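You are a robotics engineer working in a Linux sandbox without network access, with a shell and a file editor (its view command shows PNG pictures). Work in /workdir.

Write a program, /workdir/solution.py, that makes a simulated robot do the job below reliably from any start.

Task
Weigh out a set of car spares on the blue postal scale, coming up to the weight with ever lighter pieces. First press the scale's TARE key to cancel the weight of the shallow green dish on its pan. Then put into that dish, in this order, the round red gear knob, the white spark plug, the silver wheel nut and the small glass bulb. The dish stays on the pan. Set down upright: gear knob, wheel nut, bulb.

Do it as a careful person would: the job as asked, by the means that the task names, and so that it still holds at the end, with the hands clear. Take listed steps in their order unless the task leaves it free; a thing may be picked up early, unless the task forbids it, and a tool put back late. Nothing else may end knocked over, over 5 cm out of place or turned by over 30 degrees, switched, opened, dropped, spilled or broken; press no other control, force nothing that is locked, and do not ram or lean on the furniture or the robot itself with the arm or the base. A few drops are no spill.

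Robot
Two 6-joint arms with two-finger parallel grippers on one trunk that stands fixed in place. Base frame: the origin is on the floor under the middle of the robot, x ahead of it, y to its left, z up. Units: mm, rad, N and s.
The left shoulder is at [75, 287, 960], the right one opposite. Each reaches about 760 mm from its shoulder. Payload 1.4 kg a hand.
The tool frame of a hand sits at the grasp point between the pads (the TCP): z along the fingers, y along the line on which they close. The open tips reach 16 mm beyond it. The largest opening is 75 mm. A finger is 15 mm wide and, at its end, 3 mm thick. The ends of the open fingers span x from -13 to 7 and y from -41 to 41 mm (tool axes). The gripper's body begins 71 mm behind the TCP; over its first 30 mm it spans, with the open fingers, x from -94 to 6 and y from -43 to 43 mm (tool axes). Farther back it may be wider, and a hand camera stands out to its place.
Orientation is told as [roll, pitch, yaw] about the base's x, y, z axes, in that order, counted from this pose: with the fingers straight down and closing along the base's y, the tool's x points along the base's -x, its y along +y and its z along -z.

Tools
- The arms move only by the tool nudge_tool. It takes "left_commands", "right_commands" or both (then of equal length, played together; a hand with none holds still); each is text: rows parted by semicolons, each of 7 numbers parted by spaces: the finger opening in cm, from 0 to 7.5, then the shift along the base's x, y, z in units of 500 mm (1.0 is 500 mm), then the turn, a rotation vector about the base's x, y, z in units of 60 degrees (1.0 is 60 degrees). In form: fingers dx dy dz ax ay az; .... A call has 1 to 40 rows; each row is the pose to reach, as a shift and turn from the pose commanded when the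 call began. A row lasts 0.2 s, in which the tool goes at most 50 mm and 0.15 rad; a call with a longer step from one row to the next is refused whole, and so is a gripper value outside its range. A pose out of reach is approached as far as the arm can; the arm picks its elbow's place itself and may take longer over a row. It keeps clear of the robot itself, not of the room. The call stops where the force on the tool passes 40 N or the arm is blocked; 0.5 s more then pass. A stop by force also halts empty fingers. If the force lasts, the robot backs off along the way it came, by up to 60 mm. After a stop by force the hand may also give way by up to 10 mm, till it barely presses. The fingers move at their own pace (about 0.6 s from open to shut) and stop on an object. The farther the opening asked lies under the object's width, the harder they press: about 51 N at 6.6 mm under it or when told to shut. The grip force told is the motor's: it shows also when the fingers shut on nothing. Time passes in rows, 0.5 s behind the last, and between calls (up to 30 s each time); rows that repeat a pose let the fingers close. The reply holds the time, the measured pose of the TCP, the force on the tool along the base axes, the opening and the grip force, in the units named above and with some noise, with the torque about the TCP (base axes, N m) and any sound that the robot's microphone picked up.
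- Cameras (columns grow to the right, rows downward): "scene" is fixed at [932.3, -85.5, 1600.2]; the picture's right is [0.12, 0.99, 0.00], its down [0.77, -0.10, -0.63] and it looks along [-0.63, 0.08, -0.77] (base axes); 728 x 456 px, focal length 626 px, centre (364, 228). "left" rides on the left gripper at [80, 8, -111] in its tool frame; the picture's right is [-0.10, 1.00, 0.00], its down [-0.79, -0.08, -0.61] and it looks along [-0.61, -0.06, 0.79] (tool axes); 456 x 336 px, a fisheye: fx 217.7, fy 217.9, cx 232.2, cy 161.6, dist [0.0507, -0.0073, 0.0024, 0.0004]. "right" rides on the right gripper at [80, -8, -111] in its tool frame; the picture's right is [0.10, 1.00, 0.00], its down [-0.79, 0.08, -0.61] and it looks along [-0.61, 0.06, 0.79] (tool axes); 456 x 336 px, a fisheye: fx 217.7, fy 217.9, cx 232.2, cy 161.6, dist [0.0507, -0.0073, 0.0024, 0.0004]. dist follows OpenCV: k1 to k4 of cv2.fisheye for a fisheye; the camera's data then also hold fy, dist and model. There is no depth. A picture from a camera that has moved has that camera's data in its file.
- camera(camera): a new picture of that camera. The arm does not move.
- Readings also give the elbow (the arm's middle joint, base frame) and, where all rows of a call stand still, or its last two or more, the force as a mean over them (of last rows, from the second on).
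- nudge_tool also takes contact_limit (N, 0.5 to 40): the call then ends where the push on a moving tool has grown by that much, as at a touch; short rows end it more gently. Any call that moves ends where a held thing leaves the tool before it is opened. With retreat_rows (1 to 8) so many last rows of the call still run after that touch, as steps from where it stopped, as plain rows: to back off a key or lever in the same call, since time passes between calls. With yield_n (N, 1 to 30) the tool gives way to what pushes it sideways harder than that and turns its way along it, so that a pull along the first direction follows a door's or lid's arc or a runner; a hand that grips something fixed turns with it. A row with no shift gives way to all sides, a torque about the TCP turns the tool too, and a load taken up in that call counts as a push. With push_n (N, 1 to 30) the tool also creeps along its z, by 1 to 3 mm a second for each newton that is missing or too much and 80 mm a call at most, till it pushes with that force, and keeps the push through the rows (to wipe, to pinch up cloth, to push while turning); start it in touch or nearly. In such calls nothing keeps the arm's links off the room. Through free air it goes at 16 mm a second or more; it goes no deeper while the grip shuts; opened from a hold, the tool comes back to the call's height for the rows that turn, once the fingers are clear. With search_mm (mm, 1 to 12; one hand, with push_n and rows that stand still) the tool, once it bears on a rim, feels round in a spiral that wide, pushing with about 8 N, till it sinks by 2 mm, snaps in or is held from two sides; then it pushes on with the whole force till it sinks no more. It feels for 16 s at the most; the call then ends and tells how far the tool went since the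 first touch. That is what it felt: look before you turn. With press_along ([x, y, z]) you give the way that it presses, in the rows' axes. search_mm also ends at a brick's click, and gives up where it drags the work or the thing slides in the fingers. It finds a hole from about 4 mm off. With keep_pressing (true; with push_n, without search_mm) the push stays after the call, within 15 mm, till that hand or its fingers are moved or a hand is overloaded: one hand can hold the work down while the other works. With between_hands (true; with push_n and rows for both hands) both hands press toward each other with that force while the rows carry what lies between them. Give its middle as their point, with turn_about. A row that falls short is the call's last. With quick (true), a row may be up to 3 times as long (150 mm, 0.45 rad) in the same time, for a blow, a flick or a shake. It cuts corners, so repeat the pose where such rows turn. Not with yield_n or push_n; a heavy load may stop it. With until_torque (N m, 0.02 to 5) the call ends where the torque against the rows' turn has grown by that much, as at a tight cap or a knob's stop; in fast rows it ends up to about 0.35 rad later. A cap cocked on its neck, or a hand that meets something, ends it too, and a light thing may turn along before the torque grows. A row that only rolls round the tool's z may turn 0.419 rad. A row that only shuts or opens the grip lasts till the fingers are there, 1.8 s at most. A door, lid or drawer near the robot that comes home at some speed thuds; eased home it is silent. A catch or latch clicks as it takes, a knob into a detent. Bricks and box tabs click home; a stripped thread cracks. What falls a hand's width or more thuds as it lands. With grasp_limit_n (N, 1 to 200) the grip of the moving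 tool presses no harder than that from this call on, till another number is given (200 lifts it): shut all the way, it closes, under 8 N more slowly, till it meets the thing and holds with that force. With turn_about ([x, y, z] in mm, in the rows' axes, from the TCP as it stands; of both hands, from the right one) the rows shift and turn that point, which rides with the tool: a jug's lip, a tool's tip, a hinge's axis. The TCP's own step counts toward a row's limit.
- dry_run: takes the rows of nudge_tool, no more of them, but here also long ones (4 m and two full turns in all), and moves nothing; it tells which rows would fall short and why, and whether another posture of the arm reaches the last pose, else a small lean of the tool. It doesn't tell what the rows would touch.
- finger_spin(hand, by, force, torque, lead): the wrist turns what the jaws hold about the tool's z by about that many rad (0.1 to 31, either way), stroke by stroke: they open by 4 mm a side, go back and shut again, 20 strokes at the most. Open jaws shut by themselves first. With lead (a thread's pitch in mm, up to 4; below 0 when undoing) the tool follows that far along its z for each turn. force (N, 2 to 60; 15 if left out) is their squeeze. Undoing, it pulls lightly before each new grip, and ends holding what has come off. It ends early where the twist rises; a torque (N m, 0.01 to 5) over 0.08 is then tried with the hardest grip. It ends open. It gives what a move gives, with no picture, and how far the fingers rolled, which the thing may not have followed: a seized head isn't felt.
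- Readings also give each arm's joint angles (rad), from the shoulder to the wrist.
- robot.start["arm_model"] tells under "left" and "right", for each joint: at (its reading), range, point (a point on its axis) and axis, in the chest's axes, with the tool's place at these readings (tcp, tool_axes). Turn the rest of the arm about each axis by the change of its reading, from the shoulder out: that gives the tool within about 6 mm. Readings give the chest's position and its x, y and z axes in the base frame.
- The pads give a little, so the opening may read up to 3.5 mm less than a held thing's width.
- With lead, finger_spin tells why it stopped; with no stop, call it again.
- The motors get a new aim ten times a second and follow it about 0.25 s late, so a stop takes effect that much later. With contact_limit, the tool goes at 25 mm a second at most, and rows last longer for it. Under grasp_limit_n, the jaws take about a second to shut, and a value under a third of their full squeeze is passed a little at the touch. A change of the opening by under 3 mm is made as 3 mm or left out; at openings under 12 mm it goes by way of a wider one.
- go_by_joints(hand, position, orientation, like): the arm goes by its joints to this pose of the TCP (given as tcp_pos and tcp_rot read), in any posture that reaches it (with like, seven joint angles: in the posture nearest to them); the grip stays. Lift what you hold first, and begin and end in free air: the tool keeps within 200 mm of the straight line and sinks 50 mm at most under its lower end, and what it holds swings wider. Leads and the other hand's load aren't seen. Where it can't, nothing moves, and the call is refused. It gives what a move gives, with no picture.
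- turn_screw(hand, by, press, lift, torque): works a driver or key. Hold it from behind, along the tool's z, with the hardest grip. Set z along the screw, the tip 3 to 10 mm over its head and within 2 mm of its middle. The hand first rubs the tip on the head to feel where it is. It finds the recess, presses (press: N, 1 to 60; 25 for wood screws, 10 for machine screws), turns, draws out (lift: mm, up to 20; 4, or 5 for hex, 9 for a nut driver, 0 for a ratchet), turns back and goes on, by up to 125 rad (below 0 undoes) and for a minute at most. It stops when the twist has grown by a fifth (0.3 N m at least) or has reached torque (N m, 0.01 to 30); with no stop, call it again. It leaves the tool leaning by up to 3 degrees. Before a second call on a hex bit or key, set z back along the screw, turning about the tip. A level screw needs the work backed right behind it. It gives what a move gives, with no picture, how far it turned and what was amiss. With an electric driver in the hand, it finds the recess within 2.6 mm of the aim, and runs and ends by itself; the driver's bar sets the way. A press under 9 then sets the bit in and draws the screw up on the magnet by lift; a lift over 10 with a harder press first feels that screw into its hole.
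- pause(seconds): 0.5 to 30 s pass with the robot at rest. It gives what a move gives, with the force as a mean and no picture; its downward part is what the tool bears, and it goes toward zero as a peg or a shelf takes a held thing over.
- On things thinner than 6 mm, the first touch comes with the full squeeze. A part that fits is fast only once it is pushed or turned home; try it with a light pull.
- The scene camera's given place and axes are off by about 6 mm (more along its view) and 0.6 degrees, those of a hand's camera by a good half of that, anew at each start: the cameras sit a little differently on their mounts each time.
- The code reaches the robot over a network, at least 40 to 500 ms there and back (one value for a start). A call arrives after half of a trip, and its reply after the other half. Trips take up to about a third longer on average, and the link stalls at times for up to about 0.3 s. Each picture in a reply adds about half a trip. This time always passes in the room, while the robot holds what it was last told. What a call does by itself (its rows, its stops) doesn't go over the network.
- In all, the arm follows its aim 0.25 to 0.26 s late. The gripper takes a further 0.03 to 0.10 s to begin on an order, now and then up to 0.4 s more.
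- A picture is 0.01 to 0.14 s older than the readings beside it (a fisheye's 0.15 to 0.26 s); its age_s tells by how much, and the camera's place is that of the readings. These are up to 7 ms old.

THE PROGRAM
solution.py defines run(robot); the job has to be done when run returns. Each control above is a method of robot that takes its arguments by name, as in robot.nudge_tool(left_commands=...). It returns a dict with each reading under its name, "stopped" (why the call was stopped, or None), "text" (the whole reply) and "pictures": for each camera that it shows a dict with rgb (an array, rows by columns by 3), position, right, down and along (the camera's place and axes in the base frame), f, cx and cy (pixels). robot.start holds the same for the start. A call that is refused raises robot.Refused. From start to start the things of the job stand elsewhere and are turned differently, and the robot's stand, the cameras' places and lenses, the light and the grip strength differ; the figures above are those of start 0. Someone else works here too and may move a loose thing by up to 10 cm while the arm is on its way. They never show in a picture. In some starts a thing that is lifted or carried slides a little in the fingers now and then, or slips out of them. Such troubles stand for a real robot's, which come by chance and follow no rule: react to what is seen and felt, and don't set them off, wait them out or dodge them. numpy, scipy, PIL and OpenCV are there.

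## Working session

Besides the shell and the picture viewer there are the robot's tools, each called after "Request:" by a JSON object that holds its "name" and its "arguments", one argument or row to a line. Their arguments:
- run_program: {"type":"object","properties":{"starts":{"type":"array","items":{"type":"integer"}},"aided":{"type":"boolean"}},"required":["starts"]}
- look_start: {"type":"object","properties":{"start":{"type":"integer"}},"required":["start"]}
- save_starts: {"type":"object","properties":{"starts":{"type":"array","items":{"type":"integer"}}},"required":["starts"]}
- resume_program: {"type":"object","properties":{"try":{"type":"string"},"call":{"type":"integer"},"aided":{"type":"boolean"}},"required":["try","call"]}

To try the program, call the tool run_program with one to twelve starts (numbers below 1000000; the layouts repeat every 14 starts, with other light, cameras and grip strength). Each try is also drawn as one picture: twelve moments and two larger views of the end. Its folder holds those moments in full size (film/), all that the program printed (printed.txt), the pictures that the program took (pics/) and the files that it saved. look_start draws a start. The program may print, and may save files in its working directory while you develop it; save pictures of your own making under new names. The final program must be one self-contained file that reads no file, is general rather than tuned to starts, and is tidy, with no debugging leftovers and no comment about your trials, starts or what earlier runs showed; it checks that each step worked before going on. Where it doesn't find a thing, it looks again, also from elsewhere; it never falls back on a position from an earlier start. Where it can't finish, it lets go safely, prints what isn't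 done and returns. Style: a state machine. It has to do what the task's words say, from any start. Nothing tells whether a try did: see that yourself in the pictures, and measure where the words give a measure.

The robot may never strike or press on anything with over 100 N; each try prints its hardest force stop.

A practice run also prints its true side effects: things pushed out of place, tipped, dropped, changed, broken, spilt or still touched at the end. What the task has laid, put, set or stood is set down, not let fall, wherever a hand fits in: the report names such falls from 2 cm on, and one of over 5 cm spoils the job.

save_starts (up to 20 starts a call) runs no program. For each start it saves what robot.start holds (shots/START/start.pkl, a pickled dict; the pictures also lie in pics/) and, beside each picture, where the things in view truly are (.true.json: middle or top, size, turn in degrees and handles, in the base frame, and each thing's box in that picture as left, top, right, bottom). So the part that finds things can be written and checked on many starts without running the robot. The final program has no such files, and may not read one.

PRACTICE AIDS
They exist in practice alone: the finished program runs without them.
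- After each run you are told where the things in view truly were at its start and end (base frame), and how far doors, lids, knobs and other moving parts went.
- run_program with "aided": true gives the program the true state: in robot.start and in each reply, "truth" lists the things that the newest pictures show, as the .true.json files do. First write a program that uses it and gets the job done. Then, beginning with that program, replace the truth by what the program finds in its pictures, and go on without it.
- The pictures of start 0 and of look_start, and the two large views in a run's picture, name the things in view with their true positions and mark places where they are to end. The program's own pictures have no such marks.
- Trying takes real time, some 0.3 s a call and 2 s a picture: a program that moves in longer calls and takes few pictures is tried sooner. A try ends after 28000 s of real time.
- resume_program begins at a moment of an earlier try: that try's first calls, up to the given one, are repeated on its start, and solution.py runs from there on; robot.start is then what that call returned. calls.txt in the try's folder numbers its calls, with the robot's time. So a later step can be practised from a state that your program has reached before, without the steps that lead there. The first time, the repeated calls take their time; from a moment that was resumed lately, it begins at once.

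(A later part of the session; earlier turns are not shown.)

```bash
cd /workdir && cat src/a_shapes.py src/b_vision.py
```

```text
"""Tare the postal scale, then set knob, plug, nut and bulb into the dish on its pan.

Units are mm, rad and N. A thing's own z is its axis; lying things have it level.
"""
from collections import Counter
from copy import copy
from dataclasses import dataclass, replace
from functools import partial
from itertools import product

import cv2
import numpy as np
from scipy.spatial.distance import cdist
from scipy.spatial.transform import Rotation

DEG = np.pi / 180
UP = np.array([0.0, 0.0, 1.0])
TOOL_DOWN = np.diag([-1.0, 1.0, -1.0])
TABLE = 780.0


# ---------------------------------------------------------------- geometry

def turn(vector):
    return Rotation.from_rotvec(vector).as_matrix()


def turn_vector(matrix):
    return Rotation.from_matrix(matrix).as_rotvec()


def turn_about(axis, angle):
    return turn(np.multiply.outer(angle, axis))


def attitude(yaw, tilt=0.0):
    """Axes of a thing whose own z is tilted from the vertical toward yaw."""
    return turn_about(UP, yaw) @ turn_about([0.0, 1.0, 0.0], tilt)


def tool_axes(heading, lean, roll=0.0):
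    """Axes of a hand whose fingers lean from straight down toward heading, and to its left."""
    return attitude(heading) @ turn_about([1.0, 0.0, 0.0], roll) @ attitude(0.0, -lean) @ TOOL_DOWN


def norm(v):
    return np.linalg.norm(v, axis=-1)


def unit(v):
    return v / (norm(v)[..., None] + 1e-12)


def bearing(v):
    return np.arctan2(v[..., 1], v[..., 0])


def tilt_of(axes):
    return np.arccos(np.clip(axes[..., 2], -1, 1))


def wrap(angle):
    return (angle + np.pi) % (2 * np.pi) - np.pi


def ramp(value, zero, one):
    return np.clip((value - zero) / (one - zero), 0, 1)


def grid(*axes):
    """All combinations of the values, as one flat array for each axis."""
    return [a.ravel() for a in np.meshgrid(*axes, indexing="ij")]


def lathe(profile, sides=20):
    angles = np.arange(sides) * 2 * np.pi / sides
    return np.array([[r * np.cos(a), r * np.sin(a), z] for z, r in profile for a in angles])


def slab(x, y, half_x, half_y, heights, corner=0.5):
    points = []
    for quarter, (sx, sy) in enumerate(((1, 1), (-1, 1), (-1, -1), (1, -1))):
        for a in np.linspace(quarter, quarter + 1, 4) * np.pi / 2:
            points += [[x + sx * (half_x - corner) + corner * np.cos(a),
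                        y + sy * (half_y - corner) + corner * np.sin(a), z] for z in heights]
    return np.array(points)


def around(z, radius, degrees):
    return np.array([radius * np.cos(degrees * DEG), radius * np.sin(degrees * DEG), z])


def ring(z, radius, sides, slope=0.0):
    """The edges round a body at one height: their ends, and the normals of both faces."""
    step = 360 // sides
    return [(around(z, radius, a), around(z, radius, a + step), around(0, 1, a + step / 2),
             around(slope, 1, a + step / 2)) for a in range(0, 360, step)]


def ribs(low, high, sides):
    """Likewise the edges along a body, between two (z, radius) pairs."""
    step, slope = 360 // sides, (low[1] - high[1]) / (high[0] - low[0])
    return [(around(*low, a), around(*high, a), around(slope, 1, a - step / 2),
             around(slope, 1, a + step / 2)) for a in range(0, 360, step)]


def dashes(edges):
    """The edges, cut into short lengths."""
    cut = []
    for start, end, *normals in edges:
        marks = np.linspace(start, end, round(norm(end - start) / 1.5) + 1)
        cut += [(a, b, *normals) for a, b in zip(marks, marks[1:])]
    return np.reshape(cut, (-1, 4, 3)).transpose(1, 0, 2)


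@dataclass(eq=False)
class Pose:
    p: np.ndarray
    R: np.ndarray

    def place(self, points):
        return np.asarray(points, float) @ self.R.T + self.p

    def local(self, points):
        return (np.asarray(points, float) - self.p) @ self.R

    def times(self, other):
        return Pose(self.place(other.p), self.R @ other.R)

    def inverse(self):
        return Pose(-self.p @ self.R, self.R.T)

    def shifted(self, shift):
        return Pose(self.p + shift, self.R)


# ---------------------------------------------------------------- the things

@dataclass(eq=False)
class Kind:
    """A spare part, measured from the point at which it is gripped."""
    name: str
    pieces: list      # (colour, convex point set) for fitting its outline
    creases: list     # the edges that show within the outline
    probes: list      # (z, radius, colour) of the cross-sections that tell it from others
    ends: tuple       # z of its two ends
    balls: list       # (z, radius) of spheres that enclose it
    rests: list       # (tilt, height) of the ways it rests; the first is the right way up
    width: float      # between the pads
    force: float      # of the grip
    berth: float = 0  # the added room that it is given, if it topples easily

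    @property
    def points(self):
        return np.vstack([points for _, points in self.pieces])

    def spheres(self, pose):
        """Rows of x, y, z and radius."""
        z, radius = np.transpose(self.balls)
        return np.c_[pose.place(np.outer(z, UP)), radius]

    def rest(self, pose):
        """The way of resting that this pose is nearest to."""
        return min(self.rests, key=lambda rest: abs(rest[0] - tilt_of(pose.R[:, 2])))

    def yaw(self, pose):
        return bearing(pose.R[:, 2 if self.rest(pose)[0] else 0])

    def right_way_up(self, pose):
        return self.rest(pose) is self.rests[0]


KNOB = Kind(
    "gear knob",
    [("red", lathe([(-30, 10.4), (-12, 10.8)])),
     ("red", lathe([(-17, 11.8), (-8, 20), (-4, 21.4), (0, 21.9), (4, 21.5), (8, 20.1),
                    (12, 17), (15, 11.6), (17, 5.5), (18.2, 0.5)], 28))],
    [], [], (-30, 18), [(-22, 12), (-1, 22)],
    [(0, 30), (68 * DEG, 21.5), (103 * DEG, 21.5), (145 * DEG, 19.5)], 43, 20, 8)
PLUG = Kind(
    "spark plug",
    [("pale", lathe([(-52.5, 2.7), (-42.5, 2.7)])), ("pale", lathe([(-42.5, 4.5), (-7.5, 6)])),
     ("pale", lathe([(-7.5, 9), (7.5, 9)], 6)), ("pale", lathe([(7.5, 6.5), (29.5, 6.5)]))],
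    ribs((-7.5, 9), (7.5, 9), 6) + ring(-7.5, 9, 6) + ring(7.5, 9, 6) + ring(29.5, 6.5, 12)
    + ring(-42.5, 4.5, 12),
    [(-37, 4.7, "white"), (-25, 5.2, "white"), (-13, 5.8, "white"), (0, 9, "metal"),
     (14, 6.5, "metal"), (24, 6.5, "metal")],
    (-52.5, 29.5), [(z, 11) for z in range(-45, 23, 13)],
    [(90 * DEG, 9)], 15.6, 20)
NUT = Kind(
    "wheel nut",
    [("metal", lathe([(-9, 11.5), (5.4, 11.5)], 6)), ("metal", lathe([(5.4, 11.5), (7, 10.3)], 6)),
     ("metal", lathe([(7, 9), (17, 5.4)]))],
    ribs((-9, 11.5), (5.4, 11.5), 6) + ring(-9, 11.5, 6, -99) + ring(5.4, 11.5, 6, 0.6)
    + ring(7, 10.3, 6, 0.5) + ribs((8.5, 8.5), (16, 5.8), 12) + ring(17, 5.4, 12, 99),
    [(8, 11.5, "metal"), (14, 9, "metal")],
    (-9, 17), [(0, 12), (9, 9)], [(0, 9), (90 * DEG, 10)], 20, 15)
BULB = Kind(
    "bulb",
    [("brass", lathe([(-28, 7.3), (-11, 7.3)])),
     ("pale", lathe([(-11, 5), (-9, 7), (-7, 8.3), (-4, 9.6), (-1, 10.2), (3, 10.2), (7, 9.5),
                     (11, 7.9), (14, 5.8), (16.5, 3.2), (18, 0.5)]))],
    ring(-28, 7.3, 12) + ring(-11, 7.3, 12),
    [(-24, 7.3, "brass"), (-16, 7.3, "brass"), (-2, 10, "pale"), (9, 9, "pale")],
    (-28, 18), [(z, 12.5) for z in (-19, -5, 9)], [(90 * DEG, 10.5)], 20, 8)
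SPARES = [KNOB, PLUG, NUT, BULB]

# The scale, from the middle of the dish's floor, with x pointing away from its keys.
DECK, PAN, DISH_FLOOR = TABLE + 24, TABLE + 36, TABLE + 40
DISH = ("green", slab(0, 0, 84.8, 59.9, (-4, 8), 4.3))
DISPLAY = ("dark", slab(-115.6, 25.4, 13.1, 43.1, (DECK - DISH_FLOOR,)))
TARE_KEY = np.array([-114.5, -55.0, -9.0])
ZERO_TEXT = 47      # "0 g" is shorter than this on the display, and the dish's weight is longer


# ---------------------------------------------------------------- pictures

def sample(image, pixels):
    """Values of an image at fractional pixels; zero outside it."""
    flat = np.clip(pixels, -9, 9999).reshape(-1, 2).astype(np.float32)
    rows = np.resize(flat, (len(flat) // 1024 + 1, 1024, 2))
    values = cv2.remap(image, rows, None, cv2.INTER_LINEAR)
    return values.reshape(-1, *image.shape[2:])[:len(flat)].reshape(
        pixels.shape[:-1] + image.shape[2:])


def colour_maps(rgb):
    """How much each pixel looks like each material, from 0 to 1."""
    smooth = cv2.GaussianBlur(rgb, (0, 0), 0.6) + 5
    red, green, blue = np.log(smooth).transpose(2, 0, 1)
    a, b = red - green, green - blue
    woody = (a > 0.1) & (a < 0.36) & (b > 0.2) & (b < 0.55) & (red > 4.5)
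    wood_a, wood_b = (np.median(a[woody]), np.median(b[woody])) if woody.any() else (0.23, 0.36)
    warmth = (a + b) / (wood_a + wood_b)
    wood_light = np.percentile(green[woody], 40) if woody.any() else 5.0
    dent = cv2.morphologyEx(red, cv2.MORPH_BLACKHAT, np.ones((7, 7), np.uint8))
    maps = {
        "green": ramp(-a, 0.06, 0.2) * ramp(b, -0.02, 0.08),
        "red": ramp(a - b, 0.12, 0.35) * ramp(a, 0.4, 0.7),
        "brass": ramp(b - wood_b, 0.15, 0.45) * ramp(a - b, 0.0, -0.2),
        "dark": ramp(red - wood_light, -0.9, -1.7),
        "lit": ramp(blue - red, 0.08, 0.2) * ramp(green - wood_light, -0.5, -0.1),
    }
    maps["pale"] = ramp(warmth, 0.75, 0.45) * (1 - maps["green"])
    maps["white"] = maps["pale"] * ramp(blue - wood_light, -1.0, -0.5)
    maps["metal"] = np.maximum(maps["pale"], ramp(dent, 0.25, 0.7)) * (1 - maps["red"])
    maps["ground"] = np.maximum(maps["green"], ramp(warmth, 0.4, 0.7) * ramp(a - wood_a, 0.3, 0.17)
                                * ramp(b - wood_b, 0.4, 0.2))
    return {name: m.astype(np.float32) for name, m in maps.items()}


class View:
    """A picture, with its camera's pose and lens."""

    def __init__(self, picture):
        self.rgb = picture["rgb"].astype(np.float32)
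        axes = np.array([picture["right"], picture["down"], picture["along"]]).T
        self.pose = Pose(np.array(picture["position"], float),
                         Rotation.from_matrix(axes).as_matrix())
        self.focal = np.array([picture["f"], picture.get("fy", picture["f"])])
        self.centre = np.array([picture["cx"], picture["cy"]])
        self.fisheye = None
        self.free = np.zeros(self.rgb.shape[:2], np.float32)
        self.free[2:-2, 2:-2] = 1
        if picture.get("model") == "fisheye":
            self.fisheye = [*picture["dist"][::-1], 1.0]
            rows, columns = np.indices(self.free.shape)
            self.free[np.hypot(columns - self.centre[0], rows - self.centre[1]) > 225] = 0
        self.maps = colour_maps(self.rgb)

    def project(self, points, camera=None):
        seen = (camera or self.pose).local(points)
        if self.fisheye is None:
            return seen[..., :2] / np.maximum(seen[..., 2:], 1) * self.focal + self.centre
        angle = np.arctan2(norm(seen[..., :2]), seen[..., 2])
        radius = angle * np.polyval(self.fisheye, angle ** 2)
        return unit(seen[..., :2]) * radius[..., None] * self.focal + self.centre

    def rays(self, pixels):
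        flat = (np.asarray(pixels, float) - self.centre) / self.focal
        radius = norm(flat)
        angle = np.arctan(radius)
        for _ in range(0 if self.fisheye is None else 8):
            angle = radius / np.polyval(self.fisheye, angle ** 2)
        seen = np.concatenate([unit(flat) * np.sin(angle)[..., None], np.cos(angle)[..., None]], -1)
        return seen @ self.pose.R.T

    def on_level(self, pixels, height):
        rays = self.rays(pixels)
        return self.pose.p + rays * (height - self.pose.p[2]) / np.minimum(rays[..., 2:], -0.02)

    def look_up(self, colour, points, hidden):
        """How much the points have a colour, with a stand-in for those that are hidden."""
        pixels = self.project(points)
        return np.where(sample(self.free, pixels) > 0.9, sample(self.maps[colour], pixels), hidden)

    def visible(self, points):
        return sample(self.free, self.project(points)) > 0.9

    def cover(self, points, margin=2):
        """Mask of the pixels that a convex body hides."""
        mask = np.zeros(self.free.shape, np.uint8)
        corners = np.clip(self.project(points), -2000, 2000).round().astype(np.int32)
        cv2.fillConvexPoly(mask, cv2.convexHull(corners), 1)
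        return cv2.dilate(mask, np.ones((2 * margin + 1,) * 2, np.uint8)) > 0

    def hide(self, kind, pose, margin):
        for _, points in kind.pieces:
            self.free[self.cover(pose.place(points), margin)] = 0

    def changes(self, earlier):
        """How much each pixel has changed since an earlier view of this camera, from 0 to 1."""
        change = cv2.GaussianBlur(np.log(self.rgb + 30) - np.log(earlier.rgb + 30), (0, 0), 0.7)
        shade = cv2.GaussianBlur(np.clip(change, -0.15, 0.15), (0, 0), 8)
        return ramp(cv2.morphologyEx(norm(change - shade), cv2.MORPH_CLOSE, np.ones((5, 5))), 0.1, 0.25)

    def only(self, mask):
        """This view, with all that lies outside the mask taken for the ground."""
        view = copy(self)
        view.maps = {**self.maps, "metal": mask, "pale": self.maps["pale"] * mask,
                     "ground": np.maximum(self.maps["ground"], 1 - mask)}
        return view


# ---------------------------------------------------------------- finding things

def likeness(view, kind, centres, axes):
    """How well a kind of thing, at each centre and axis, explains the colours (0 to 1)."""
    distance = norm(centres - view.pose.p)[:, None]
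    ray = (centres - view.pose.p) / distance
    across = unit(np.cross(axes, ray) + 1e-6)
    along = np.cross(ray, across)
    margin = 2 + 2 * distance / view.focal[0]
    inside, outside = [], []
    for z, radius, colour in kind.probes:
        middle = centres + z * axes
        inside.append(np.mean([view.look_up(colour, middle + k * radius * across, 0.5)
                               for k in (-0.25, 0, 0.25)], 0))
        outside += [middle + k * (radius + margin) * across for k in (-1, 1)]
    for sign, (z, radius) in ((-1, kind.balls[0]), (1, kind.balls[-1])):
        outside += [centres + z * axes + (radius + margin) * (
            sign * np.cos(a) * along + np.sin(a) * across) for a in np.arange(-2, 3) * 30 * DEG]
    clear = view.look_up("ground", np.array(outside), 0.75)
    return (0.7 * np.mean(inside, 0) + 0.3 * np.min(inside, 0)) * clear.mean(0) ** 2


def search(view, kind, level, allowed):
    """The few likeliest poses, by colour, of a thing that rests on a level."""
    if kind is KNOB:
        return search_knob(view, level, allowed)
    tilt, height = kind.rests[0]
    z_key, _, colour = min(kind.probes, key=lambda probe: abs(probe[0] - (kind is NUT) * 14))
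    step = 1 if view.fisheye is None else 2
    pixels = np.argwhere((view.maps[colour] * view.free)[::step, ::step] > 0.5)[:, ::-1] * step
    spots = view.on_level(pixels, level + height + z_key * np.cos(tilt))
    spots = spots[allowed(spots)]
    spots = spots[np.unique((spots[:, :2] // 3) @ [4096, 1], return_index=True)[1]]
    round_about = spots[:, None] + 26 * attitude(np.arange(8) * np.pi / 4)[:, :, 0]
< truncated lines 359-420 >
...float32)

    loops = [p[cv2.convexHull(flatten(p), returnPoints=False)[:, 0]] for _, p in pieces]
    hulls = [flatten(loop) for loop in loops]
    found = []
    for k, loop in enumerate(loops):
        loop = np.vstack([loop, loop[:1]])
        pixels = view.project(pose.place(loop), camera)
        run = np.r_[0, np.cumsum(norm(np.diff(pixels, axis=0)) + 1e-6)]
        marks = np.arange(0.01, run[-1] - 0.02, max(1.5, run[-1] / 150))
        points, ahead = (np.stack([np.interp(at, run, column) for column in loop.T], 1)
                         for at in (marks, marks + 0.01))
        tangent = unit(view.project(pose.place(ahead), camera)
                       - view.project(pose.place(points), camera))
        bare = [all(cv2.pointPolygonTest(hull, point, True) < -1.5
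                    for j, hull in enumerate(hulls) if j != k)
                for point in flatten(points).tolist()]
        found.append(np.c_[points, tangent[:, 1], -tangent[:, 0], np.full(len(points), k)][bare])
    found = np.vstack(found)
    return found[:, :3], found[:, 3:5], found[:, 5].astype(int)


def find_edges(view, pixels, normals, colours, reach):
    """How far along each normal the body ends (px), and how clearly (0 to 1)."""
    offsets = np.arange(-reach - 3, reach + 3.1, 0.5)
    lines = pixels[:, None] + normals[:, None] * offsets[:, None]
    if reach > 2:
        body = np.zeros(lines.shape[:2], np.float32)
        for colour in set(colours):
            body[colours == colour] = sample(view.maps[colour], lines[colours == colour])
    else:
        rgb = sample(view.rgb, lines)
        behind = rgb[:, -3:].mean(1, keepdims=True)
        change = rgb - behind
        shade = np.sum(change * unit(behind), -1, keepdims=True)
        body = norm(change - 0.8 * shade * unit(behind)) / 30
    taps = np.arange(-5, 6) * 0.5
    kernel = -taps * np.exp(-taps ** 2 / 1.6)
    fall = cv2.filter2D(body, -1, kernel[None] / kernel[:5].sum())[:, 5:-5]
    favoured = fall[:, 1:-1] * (1 - 0.3 * (offsets[6:-6] / reach) ** 2)
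    rows, peak = np.arange(len(fall)), favoured.argmax(1) + 1
    before, top, after = (fall[rows, peak + k] for k in (-1, 0, 1))
    shift = 0.25 * (before - after) / np.minimum(before - 2 * top + after, -1e-6)
    shift = offsets[5:-5][peak] + np.clip(shift, -0.5, 0.5)
    near_edge = pixels[:, None] + normals[:, None] * (shift[:, None] + [-2, 0, 2])[..., None]
    valid = (sample(view.free, near_edge).min(1) > 0.9) & (np.abs(shift) < reach + 0.2)
    return shift, ramp(top, 0.1, 0.4) * valid


def fit_sighting(view, seen, poses, covariance, range_error):
    """Fit a state x, with this prior covariance, whose poses(x) are those of camera and body,
    to the pose at which the view shows the body. Returns the state and its covariance."""
    def misfit(x):
        camera, body = poses(x)
        shown = view.pose.times(camera.inverse()).times(body)
        stretch = norm(seen.p - view.pose.p) / norm(shown.p - view.pose.p) - 1
        return np.r_[(view.project(seen.p) - view.project(shown.p)) / 0.6, stretch / range_error,
                     turn_vector(seen.R @ shown.R.T)[2] / (2 * DEG)]

    state = np.zeros(len(covariance))
    for _ in range(3):
        slopes = np.transpose([misfit(state) - misfit(state + 1e-3 * e)
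                               for e in np.eye(len(state))]) / 1e-3
        gain = covariance @ slopes.T @ np.linalg.inv(slopes @ covariance @ slopes.T + np.eye(4))
        state = gain @ (misfit(state) + slopes @ state)
    return state, covariance - gain @ slopes @ covariance


def fit_outline(view, pieces, poses, covariance, reaches, start):
    """Likewise fit the state to the body's outline, seeking edges within ever fewer pixels.

    Also returns the share of the visible outline that was found.
    """
    size = len(covariance)
    spread = np.linalg.cholesky(covariance + 1e-12 * np.eye(size))
    colours = np.array([colour for colour, _ in pieces])
    state = np.linalg.solve(spread, start)

    def pixels_at(x, points):
        camera, body = poses(spread @ x)
        return view.project(body.place(points), camera)

    def pixel_slopes(points):
        return np.stack([pixels_at(state + 0.01 * e, points) - pixels_at(state, points)
                         for e in np.eye(size)], -1) / 0.01

    for reach in reaches:
        camera, body = poses(spread @ state)
        points, normals, piece = outline(view, camera, pieces, body)
        pixels = pixels_at(state, points)
        shift, clarity = find_edges(view, pixels, normals, colours[piece], reach)
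        if clarity.sum() < 5:
            return np.zeros(size), covariance, 0.0
        # Blur makes each piece look a little fatter or thinner, which is fitted along.
        slopes = np.c_[np.einsum("nk,nks->ns", normals, pixel_slopes(points)),
                       0.4 * np.eye(len(pieces))[piece]]
        prior = np.r_[state, np.zeros(len(pieces))]
        noise, step = max(0.35, reach / 5), np.zeros(len(prior))
        for leeway in (4, 3, 2, 2, 1.5, 1.5):
            misfit = shift - slopes @ step
            weight = clarity / (1 + (misfit / (leeway * noise)) ** 2) / noise ** 2
            weight *= min(1.0, 30 / clarity.sum())
            information = np.eye(len(prior)) + slopes.T @ (slopes * weight[:, None])
            step = np.linalg.solve(information, slopes.T @ (weight * shift) - prior)
        state += step[:size]
        in_view = sample(view.free, pixels) > 0.9
        share = np.sum(clarity * (np.abs(misfit) < 1)) / max(in_view.sum(), 0.2 * len(in_view))
    return spread @ state, spread @ np.linalg.inv(information)[:size, :size] @ spread.T, share


def refine(view, pieces, pose, spreads, reaches=(6, 4, 3, 2, 1.5, 1.5)):
    """Fit a body's pose, given how far it may shift and turn along and about each axis."""
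    def poses(x):
        return view.pose, Pose(pose.p + x[:3], turn(x[3:]) @ pose.R)

    covariance = np.diag(np.square(spreads))
    state, _, share = fit_outline(view, pieces, poses, covariance, reaches, np.zeros(6))
    return poses(state)[1], share


def edge_directions(view):
    """For each pixel: the doubled direction across its edge, scaled by the edge's clarity,
    and a credit where the pixel is hidden."""
    down, right = np.gradient(cv2.GaussianBlur(np.log(view.rgb + 20), (0, 0), 0.5), axis=(0, 1))
    tensor = np.dstack([part.mean(2) for part in (right ** 2 - down ** 2, 2 * right * down,
                                                  right ** 2 + down ** 2)])
    tensor = cv2.GaussianBlur(tensor, (0, 0), 0.5)
    size = np.sqrt(tensor[..., 2]) + 1e-6
    scale = view.free / size / (cv2.dilate(size, np.ones((3, 3))) + 0.02)
    return np.dstack([tensor[..., :2] * scale[..., None], 0.25 * (1 - view.free)])


def edge_score(directions, pixels, normals):
    """How well the picture's edges at these pixels run across the normals, weighted by length."""
    angle, weight = 2 * bearing(normals), norm(normals) / norm(normals).sum()
    wanted = np.c_[np.cos(angle) * weight, np.sin(angle) * weight, weight]
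    return np.einsum("...nk,nk->...", sample(directions, pixels), wanted)


def foot_score(view, directions, knob):
    """Above zero if the knob's foot shows against its ball as it would in this pose, else below."""
    if knob.local(view.pose.p)[2] > KNOB.ends[0]:
        return 0.0
    rim = view.project(knob.place(lathe([(KNOB.ends[0], 10.4)], 36)))
    normals = unit((np.roll(rim, 1, 0) - np.roll(rim, -1, 0))[:, ::-1] * [1, -1])
    inner = np.argsort(norm(rim - view.project(knob.p)))[:14]
    return max(edge_score(directions, (rim + shift * normals)[inner], normals[inner])
               for shift in (-1, 0, 1)) - 0.35


def fit_knob(view, ball):
    """Fit the knob, standing and fallen every way; returns the best pose and its score."""
    region = view.cover(ball + lathe([(-42, 18), (-18, 42), (18, 42), (42, 18)], 8)) * view.free
    red = cv2.morphologyEx(view.maps["red"], cv2.MORPH_CLOSE, np.ones((7, 7))) * region
    directions, fits = edge_directions(view), []
    for tilt, _ in KNOB.rests:
        for R in attitude(np.arange(0, 360 if tilt else 1, 15) * DEG, tilt):
            pose, share = refine(view, KNOB.pieces, Pose(ball, R), [10] * 3 + [0.06] * 3)
            shape = region * np.any([view.cover(pose.place(p), 0) for _, p in KNOB.pieces], 0)
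            overlap = np.minimum(shape, red).sum() / (np.maximum(shape, red).sum() + 1)
            askew = abs(tilt_of(pose.R[:, 2]) - tilt)
            score = share * overlap + 0.3 * (foot_score(view, directions, pose) - askew)
            if tilt:
                R, score = attitude(bearing(pose.R[:, 2]), tilt), score - 0.08 - 0.025 * tilt
            fits.append((Pose(pose.p, R), score))
    return max(fits, key=lambda fit: fit[1])


def match(view, kind, poses, reach, step):
    """Slide each pose about in the picture; returns the best and its score.

    What counts is that its edges run like the picture's, that the nut's base shows none, and
    in part that the colours are right: shiny things take theirs from all round.
    """
    directions = edge_directions(view)
    starts, ends, *faces = dashes(kind.creases)
    shifts = np.transpose(grid(*[np.arange(-reach, reach + 0.01, step)] * 2))
    best = (None, -1.0)
    for pose in poses:
        shown = np.any(np.sum((pose.local(view.pose.p) - starts) * faces, -1) > 0, 0)
        a, b = (view.project(pose.place(points[shown])) for points in (starts, ends))
        pixels, normals = (a + b) / 2, (b - a)[:, ::-1] * [1, -1]
        if kind is not NUT:
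            rim, outward, _ = outline(view, view.pose, kind.pieces, pose)
            pixels = np.vstack([pixels, view.project(pose.place(rim))])
            normals = np.vstack([normals, 1.5 * outward])
        scores = edge_score(directions, pixels + shifts[:, None], normals)
        if kind is NUT and (facing := unit(pose.p - view.pose.p) @ pose.R[:, 2]) > 0:
            base = view.project(pose.place(lathe([(-9, 4), (-9, 7)], 12))) + shifts[:, None]
            scores -= facing * (np.mean(norm(sample(directions, base)[..., :2]) ** 2, 1) - 0.12)
        tops = np.argsort(-scores)[:40]
        centres = view.pose.p + norm(pose.p - view.pose.p) * view.rays(
            view.project(pose.p) + shifts[tops])
        scores = scores[tops] + 0.25 * likeness(view, kind, centres, pose.R[:, 2])
        if scores.max() > best[1]:
            best = (Pose(centres[scores.argmax()], pose.R), scores.max())
    return best


def match_thing(view, kind, near, yaws, rolls=(0,)):
    """Fit a plug, nut or bulb that is near a pose, turned and rolled by about these angles."""
    def variants(pose, turns, rolls, stretches):
        return [Pose(view.pose.p + (pose.p - view.pose.p) * stretch,
                     attitude(yaw * DEG) @ pose.R @ attitude(roll * DEG))
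                for yaw, roll, stretch in product(turns, rolls, stretches)]

    pose, reach = near, 9 * view.focal[0] / max(100, norm(near.p - view.pose.p))
    for *changes, reach, step in ((yaws, rolls, (0.94, 1, 1.06), reach, 1),
                                  ((-6, -3, 0, 3, 6), [0], (0.97, 1, 1.03), 2, 0.5),
                                  ((-1.5, 0, 1.5), [0], (0.98, 1, 1.02), 1, 0.25)):
        pose, score = match(view, kind, variants(pose, *changes), reach, step)
    return pose, score


def fit_resting(view, kind, near, may_have_fallen):
    """The pose of a thing that rests near this one, and how well it fits."""
    if kind is KNOB:
        return fit_knob(view, near.p)
    if kind is not NUT:
        return match_thing(view, kind, near, range(-16, 17, 4), (0, 30)[:1 + may_have_fallen])
    stands = NUT.right_way_up(near)
    fits = [match_thing(view, NUT, near if stands else Pose(near.p, np.eye(3)), range(-24, 25, 12))]
    if may_have_fallen:
        lying = Pose(near.p, attitude(NUT.yaw(near), 90 * DEG))
        fits += [match_thing(view, NUT, lying, yaws, (0, 30))
                 for yaws in (range(-15, 16, 15), range(30, 331, 15))]
    return max(fits, key=lambda fit: fit[1] + 0.04 * (fit[0].R[:, 2] @ near.R[:, 2] > 0.9))


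def fit_dish(view, dish, poses, covariance):
    """Fit a state, as in fit_sighting, to the outlines of the dish and the display."""
    starts = [np.zeros(len(covariance)),
              fit_sighting(view, aim_at_green(view, dish), poses, covariance, 0.1)[0]]
    fits = [fit_outline(view, [DISH], poses, covariance, (24, 16, 10, 6, 4, 3), x) for x in starts]
    return fit_outline(view, [DISH, DISPLAY], poses, covariance, (3, 1.5, 1.5),
                       max(fits, key=lambda fit: fit[2])[0])


def find_fingertip(view, point):
    """The pixel at which a dark finger ends against a light ground near this point, or None."""
    corner = view.project(point).astype(int) - 16
    patch = view.rgb[corner[1]:corner[1] + 34, corner[0]:corner[0] + 32].max(2)
    patch = cv2.resize(patch, None, fx=4, fy=4, interpolation=cv2.INTER_CUBIC)
    dark, light = np.percentile(patch[-12:], 12), np.median(patch[:80])
    _, labels = cv2.connectedComponents((patch < (dark + light) / 2).astype(np.uint8))
    finger = np.bincount(labels[-1], labels[-1] > 0).argmax()
    rows, columns = np.nonzero(labels == finger)
    end, neck = rows < rows.min() + 8, rows < rows.min() + 24
    if not finger or light - dark < 50 or rows.min() < 8 or not 14 < np.ptp(columns[neck]) < 48:
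        return None
    return corner + np.array([columns[end].mean(), rows.min() - 0.5]) / 4 - 0.375


def locate_dish(view):
    """The dish's pose by the scene camera, or None."""
    guess = search_dish(view, lambda p: 200 < p[0] < 800 and abs(p[1]) < 500)
    if guess is None:
        return None
    dish, share = refine(view, [DISH], guess, [20, 20, 20, 0, 0, 0.1])
    return Pose(view.on_level(view.project(dish.p), DISH_FLOOR), dish.R) if share > 0.5 else None


def aim_at_green(view, dish):
    """The dish, swung about the camera onto the green patch that lies nearest to it."""
    expected = view.cover(dish.place(DISH[1]), 0) & (view.free > 0)
    _, patches = cv2.connectedComponents((view.maps["green"] > 0.5).astype(np.uint8))
    nearby = patches[view.cover(dish.place(DISH[1]), 30) & (view.free > 0)]
    if not nearby.any() or not expected.any():
        return dish
    green = (patches == np.bincount(nearby, nearby > 0).argmax()) & (view.free > 0)
    swing = turn(np.cross(*(unit(view.rays(np.argwhere(mask)[:, ::-1]).mean(0))
                            for mask in (expected, green))))
    return Pose(view.pose.p + swing @ (dish.p - view.pose.p), swing @ dish.R)


def read_display(view, dish):
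    """How long the lit text on the display is (mm), or None if the display is hidden."""
    x, y = np.meshgrid(np.arange(-125.0, -108), np.arange(-16.0, 68))
    points = dish.place(np.stack([x, y, np.full(x.shape, DECK - DISH_FLOOR)], -1))
    lit = np.flatnonzero(view.look_up("lit", points, 0).max(1) > 0.5)
    return int(np.ptp(lit)) if len(lit) and view.visible(points).mean() > 0.9 else None
```

```bash
cd /workdir && cat src/c_arm.py
```

```text
# ---------------------------------------------------------------- the arms

OPEN = 75.0
FINGERTIP = np.array([4.5, 0, 15.5])
JOINTS = [0, 1, 3, 4, 5, 6]
JOINT_PLAY = np.array([4, 14, 9, 6, 5, 6]) / 1000   # by which friction makes a joint trail
# Sections of a finger: tool z, tool x of its back edge, thickness. Its front edge is at x = 7.
FINGER = np.array([(16, -2, 3), (12, -9, 3), (6, -12, 4.5), (-3, -18, 6), (-16, -28, 10),
                   (-30, -39, 16), (-45, -52, 22), (-60, -70, 25)])
# Spheres (x, y, z, radius) round the gripper's body, the wrist, and the camera on its stalk.
HAND_BODY = np.array([(x, y, -85, 24) for x in (-14, -76) for y in (-45, 0, 45)]
                     + [(-44, 0, -135, 42), (-44, 0, -190, 55), (20, 0, -125, 16),
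                        (55, 0, -125, 16), (92, 0, -117, 26)], float)


def finger_points(opening, side):
    return np.array([(x, side * (opening / 2 + out), z) for z, back, thick in FINGER
                     for x in (back, 7) for out in (0, thick)])


def hand_spheres(opening):
    """Spheres round the hand, and along the line on which its fingertips close."""
    fingers = [(x, side * (opening + thick) / 2, z, thick / 2) for z, back, thick in FINGER
               for x in (back + thick / 3, 7 - thick / 3) for side in (-1, 1)]
    between = [(2, y, 14.5, 1.5) for y in np.linspace(-opening, opening, 7) * 3 / 8]
    return np.vstack([fingers, between, HAND_BODY])


class Hindered(Exception):
    """A step did not go as planned."""


class Arm:
    """One arm: its kinematics, its moves and its camera.

    Poses given to it and told by it are true ones. It learns from pictures of things at
    known places by how much its readings are off.
    """

    def __init__(self, robot, side):
        self.robot, self.side = robot, side
        start, model = robot.start, robot.start["arm_model"][side]
        chest = Pose(np.array(start["chest position"]), np.array(start["chest axes"]).T)
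        self.home = np.array(model["at"])[JOINTS]
        self.low, self.high = np.array(model["range"])[JOINTS].T
        self.pivots = chest.place(np.array(model["point"])[JOINTS])
        self.axes = unit(np.array(model["axis"])[JOINTS] @ chest.R.T)
        self.home_tool = chest.times(Pose(np.array(model["tcp"]), np.array(model["tool_axes"]).T))
        self.take(start)
        self.opening = OPEN
        self.lead = np.zeros(6)
        self.offset, self.twist = np.zeros(3), np.eye(3)
        self.doubt = np.diag(np.square([12, 12, 10, 4 * DEG, 4 * DEG, 4 * DEG, 1, 1, 1]))
        self.landmark, self.last_fix = None, self.read
        self.mount = self.read.inverse().times(View(start["pictures"][side]).pose)
        self.tip_rays = {-1: [], 1: []}

    def take(self, reply):
        side = self.side
        self.q = np.array(reply[side + "_joint angles"])[JOINTS]
        self.width, self.squeeze = reply[side + "_gripper_width"], reply[side + "_gripper_force"]
        self.support = reply[side + "_force"][2]
        self.read = Pose(np.array(reply[side + "_tcp_pos"]), Rotation.from_euler(
            "xyz", reply[side + "_tcp_rot"]).as_matrix() @ TOOL_DOWN)

    @property
    def pose(self):
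        return Pose(self.read.p + self.offset, self.read.R @ self.twist)

    def outward(self, points):
        """The bearing of points from the shoulder."""
        return bearing(points - self.pivots[0])

    def swing_direction(self, point):
        """The way that a point goes when the shoulder alone raises it."""
        return unit(np.cross(point - self.pivots[1], attitude(self.outward(point))[:, 1]))

    # -- kinematics, for many joint vectors at once

    def forward(self, q):
        """True tool positions and axes, and the Jacobians."""
        R, shift = np.tile(np.eye(3), (len(q), 1, 1)), np.zeros((len(q), 3))
        pivots, axes = [], []
        for pivot, axis, angle in zip(self.pivots, self.axes, (q - self.home).T):
            pivots.append(R @ pivot + shift)
            axes.append(R @ axis)
            R = R @ turn_about(axis, angle)
            shift = pivots[-1] - R @ pivot
        p = R @ self.home_tool.p + shift
        columns = np.concatenate([np.cross(axes, p - np.array(pivots)), axes], -1)
        return p + self.offset, R @ (self.home_tool.R @ self.twist), columns.transpose(1, 2, 0)

    def inverse(self, p, R, wanted=True):
        """Joint vectors for these poses, and the room (rad) that each leaves to the limits."""
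        q = np.tile(self.home, (len(p), 1))
        swing = self.outward(p - 100 * R[:, :, 2] - 44 * R[:, :, 0])
        heading = bearing(R[:, :, 1]) - np.pi / 2
        q[:, 0], q[:, 1:5], q[:, 5] = -swing, (0.9, 1.3, 0.4, np.pi / 2), wrap(heading - swing)
        weights = np.array([1, 1, 1, 200, 200, 200.0])
        wrist = p - 150 * R[:, :, 2] - 44 * R[:, :, 0]
        miss = np.full(len(p), 100.0)
        busy = np.flatnonzero(wanted & (norm(wrist - self.pivots[1]) < 620))
        for _ in range(16):
            if not len(busy):
                break
            at, axes, J = self.forward(q[busy])
            error = np.c_[p[busy] - at, turn_vector(R[busy] @ axes.transpose(0, 2, 1))] * weights
            miss[busy] = norm(error)
            Jt = J.transpose(0, 2, 1) * weights
            step = np.linalg.solve(Jt @ Jt.transpose(0, 2, 1) + 25 * np.eye(6),
                                   Jt @ error[..., None])[..., 0]
            step /= np.maximum(1, np.abs(step).max(1, keepdims=True) / 0.5)
            q[busy] = np.clip(q[busy] + step, self.low + [0, 0, 0.28, 0, 0, 0], self.high)
            busy = busy[(miss[busy] > 0.05) & (np.abs(step).max(1) > 1e-4)]
        room = np.minimum(q - self.low - [0, 0, 0.28, 0, 0, 0], self.high - q).min(1)
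        return q, np.where(miss < 0.5, room, -miss / 100)

    def reaches(self, pose):
        return self.inverse(pose.p[None], pose.R[None])[1][0] > 0.07

    def joints_for(self, pose):
        q, room = self.inverse(pose.p[None], pose.R[None])
        if room[0] < -0.04:
            raise Hindered(f"a pose is out of the {self.side} arm's reach")
        return q[0]

    # -- moves

    def nudge(self, rows, **options):
        text = ";".join(" ".join(f"{value:.6f}" for value in [self.opening / 10, *row])
                        for row in rows)
        reply = self.robot.nudge_tool(**{self.side + "_commands": text}, **options)
        self.take(reply)
        if reply["stopped"] or "out of reach" in reply["text"]:
            self.lead = np.zeros(6)
            raise Hindered(reply["stopped"] or f"the {self.side} arm fell short")

    def follow(self, waypoints, pace):
        """Go through these joint vectors at so many mm a row, leading each joint by its play."""
        aims, at, lead = [self.q + self.lead], self.q, self.lead
        for q in waypoints:
            lead = np.where(np.abs(q - at) > 0.001, np.sign(q - at) * JOINT_PLAY, lead)
            p, R, _ = self.forward(np.linspace(aims[-1], q + lead, 9))
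            turns = norm(turn_vector(R[1:] @ R[:-1].transpose(0, 2, 1)))
            count = int(8 * max(norm(np.diff(p, axis=0)).max() / pace, turns.max() / 0.13)) + 1
            aims += list(np.linspace(aims[-1], q + lead, count + 1)[1:])
            at = q
        p, R, _ = self.forward(np.array(aims + aims[-1:]))
        for first in range(0, len(p) - 1, 40):
            part = slice(first + 1, first + 41)
            self.nudge(np.c_[(p[part] - p[first]) / 500,
                             turn_vector(R[part] @ R[first].T) / (60 * DEG)])
        self.lead = np.clip(aims[-1] - self.q, -JOINT_PLAY, JOINT_PLAY)
        if self.support > 6.5 and self.pose.p[2] > p[-1, 2] + 5:
            raise Hindered(f"the {self.side} hand came down on something")

    def move(self, pose, pace=35.0, tolerance=12.0):
        """Move, and move again as long as the hand has not got there."""
        for _ in range(4):
            self.follow([self.joints_for(pose)], pace)
            if norm(self.pose.p - pose.p) < tolerance:
                return

    def swung(self, q, height):
        """These joint angles, with the shoulder turned so that the hand rises by this much."""
        slope = self.forward(q.reshape(-1, 6))[2][:, 2, 1]
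        return q + np.eye(6)[1] * height / slope.reshape(*q.shape[:-1], 1)

    def steer(self, lead, rows):
        """Shift the joints' aims, in so many rows, till they lead by this much."""
        aims = np.linspace(self.q + self.lead, self.q + lead, rows + 1)
        p, R, _ = self.forward(aims)
        steps = np.c_[(p - p[0]) / 500, turn_vector(R @ R[0].T) / (60 * DEG)]
        self.nudge(np.vstack([steps[1:], steps[-1]]))
        self.lead = aims[-1] - self.q

    def come_down(self, pose, heights):
        """Pass through the places from which swings down by these heights would end at the pose."""
        self.follow([self.swung(self.joints_for(pose), height) for height in heights], pace=12)

    def line_up(self, pose, height):
        """Come down to this height, and correct till a swing from there would end at the pose."""
        for _ in range(4):
            self.come_down(pose, [height])
            landing = self.swung(self.q, pose.p[2] - self.pose.p[2])
            if norm(self.forward(landing[None])[0][0] - pose.p) < 1.5:
                return

    def rise(self, height):
        """Swing the hand up by this much."""
        goal = self.read.p[2] + height
        for _ in range(5):
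            if goal - self.read.p[2] > 6:
                self.follow([self.swung(self.q, goal - self.read.p[2])], pace=10)

    def touch_down(self, pose, spare):
        """Come to rest at this pose, or up to so many mm under it.

        The last of the way is gone with the shoulder alone, so that the hand can only lag
        behind because it is held up, and not because a joint turns back and sticks.
        """
        self.line_up(pose, 12)
        lead = self.lead.copy()
        lead[1] = JOINT_PLAY[1]
        self.steer(self.swung(self.q, pose.p[2] + 1 - self.pose.p[2]) - self.q + lead, 5)
        self.sink(pose.p[2] - spare)

    def sink(self, lowest):
        """Swing down in small steps till the hand is held up, then ease off."""
        while self.pose.p[2] > lowest:
            height = self.read.p[2]
            self.steer(self.swung(self.q, -7) - self.q + self.lead, 3)
            if height - self.read.p[2] < 2.5:
                return self.steer(np.zeros(6), 1)
        raise Hindered("the hand met nothing to rest on")

    def rests_on(self, level):
        """Take note that the fingertips touch this level."""
        tips = np.vstack([finger_points(self.width, side)[:8] for side in (-1, 1)])
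        excess = self.pose.place(tips)[:, 2].min() - level - 1
        if excess > 11:
            raise Hindered("a finger came down on something")
        doubt = self.doubt + np.diag([1, 1, 4] + [DEG ** 2] * 3 + [0] * 3)
        gain = doubt[2] / (doubt[2, 2] + 0.3)
        self.offset = self.offset - gain[:3] * excess
        self.doubt, self.last_fix = doubt - np.outer(gain, doubt[2]), self.read

    def press(self, force):
        self.nudge(np.zeros((5, 6)), push_n=force, press_along=[0, 0, -1])
        self.lead = np.zeros(6)

    def holds(self):
        return self.opening == 0 and self.width > 4 and self.squeeze > 2

    def check_hold(self):
        if not self.holds():
            raise Hindered("the fingers have lost their hold")

    def set_fingers(self, opening, force=None):
        self.opening = opening
        options = {} if force is None else {"grasp_limit_n": force}
        self.nudge(np.zeros((3, 6)), **options)

    # -- seeing

    def look(self):
        view = View(self.robot.camera(camera=self.side)["pictures"][self.side])
        view.pose = self.mount
        if self.width > OPEN - 2:
            self.calibrate_mount(view)
            view.pose = self.mount
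        for side in (-1, 1):
            finger = finger_points(self.width, side)
            for first in range(0, len(finger) - 4, 4):
                view.free[view.cover(finger[first:first + 8])] = 0
        view.free[int(view.project([0, 0, -52])[1]):] = 0
        view.pose = self.pose.times(self.mount)
        return view

    def calibrate_mount(self, view):
        """Shift the camera on its mount so that it sees the open fingertips where they are."""
        tips = {side: np.array([5.2, side * 39.2, 16]) for side in (-1, 1)}
        weight, pull = np.eye(3) * 0.01, self.mount.p * 0.01
        for side, tip in tips.items():
            pixel = find_fingertip(view, tip)
            if pixel is not None and norm(pixel - view.project(tip)) < 13:
                self.tip_rays[side].append(view.rays(pixel))
            if self.tip_rays[side]:
                ray = unit(np.median(self.tip_rays[side], 0))
                across = np.eye(3) - np.outer(ray, ray)
                weight, pull = weight + across, pull + across @ tip
        self.mount = Pose(np.linalg.solve(weight, pull), self.mount.R)

    def fix(self, view, known, spreads, fit):
        """Correct the hand's pose, and a body's place and yaw, by a picture of the body.

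        The spreads tell how well the body's place (mm) and yaw are known beforehand, and
        fit(poses, covariance) gives the correction. Returns the body's pose, or None.
        """
        way = norm(self.read.p - self.last_fix.p) + 120 * norm(
            turn_vector(self.read.R @ self.last_fix.R.T))
        doubt = self.doubt + np.diag(np.square(
            [0.6 + 0.025 * way] * 3 + [(0.1 + 0.004 * way) * DEG] * 3 + [0.1, 0.1, 0.001]))
        if self.landmark is not known:
            doubt[6:], doubt[:, 6:] = 0, 0
            doubt[6:, 6:] = np.diag(np.square([spreads[0], spreads[0], spreads[1]]))
        hand = self.pose

        def poses(x):
            return (Pose(hand.p + x[:3], hand.R @ turn(x[3:6])).times(self.mount),
                    Pose(known.p + [x[6], x[7], 0], turn_about(UP, x[8]) @ known.R))

        state, doubt = fit(poses, doubt)
        if state is None:
            return None
        self.offset, self.twist = self.offset + state[:3], self.twist @ turn(state[3:6])
        view.pose, self.landmark = poses(state)
        self.doubt, self.last_fix = (doubt + doubt.T) / 2, self.read
        return self.landmark
```

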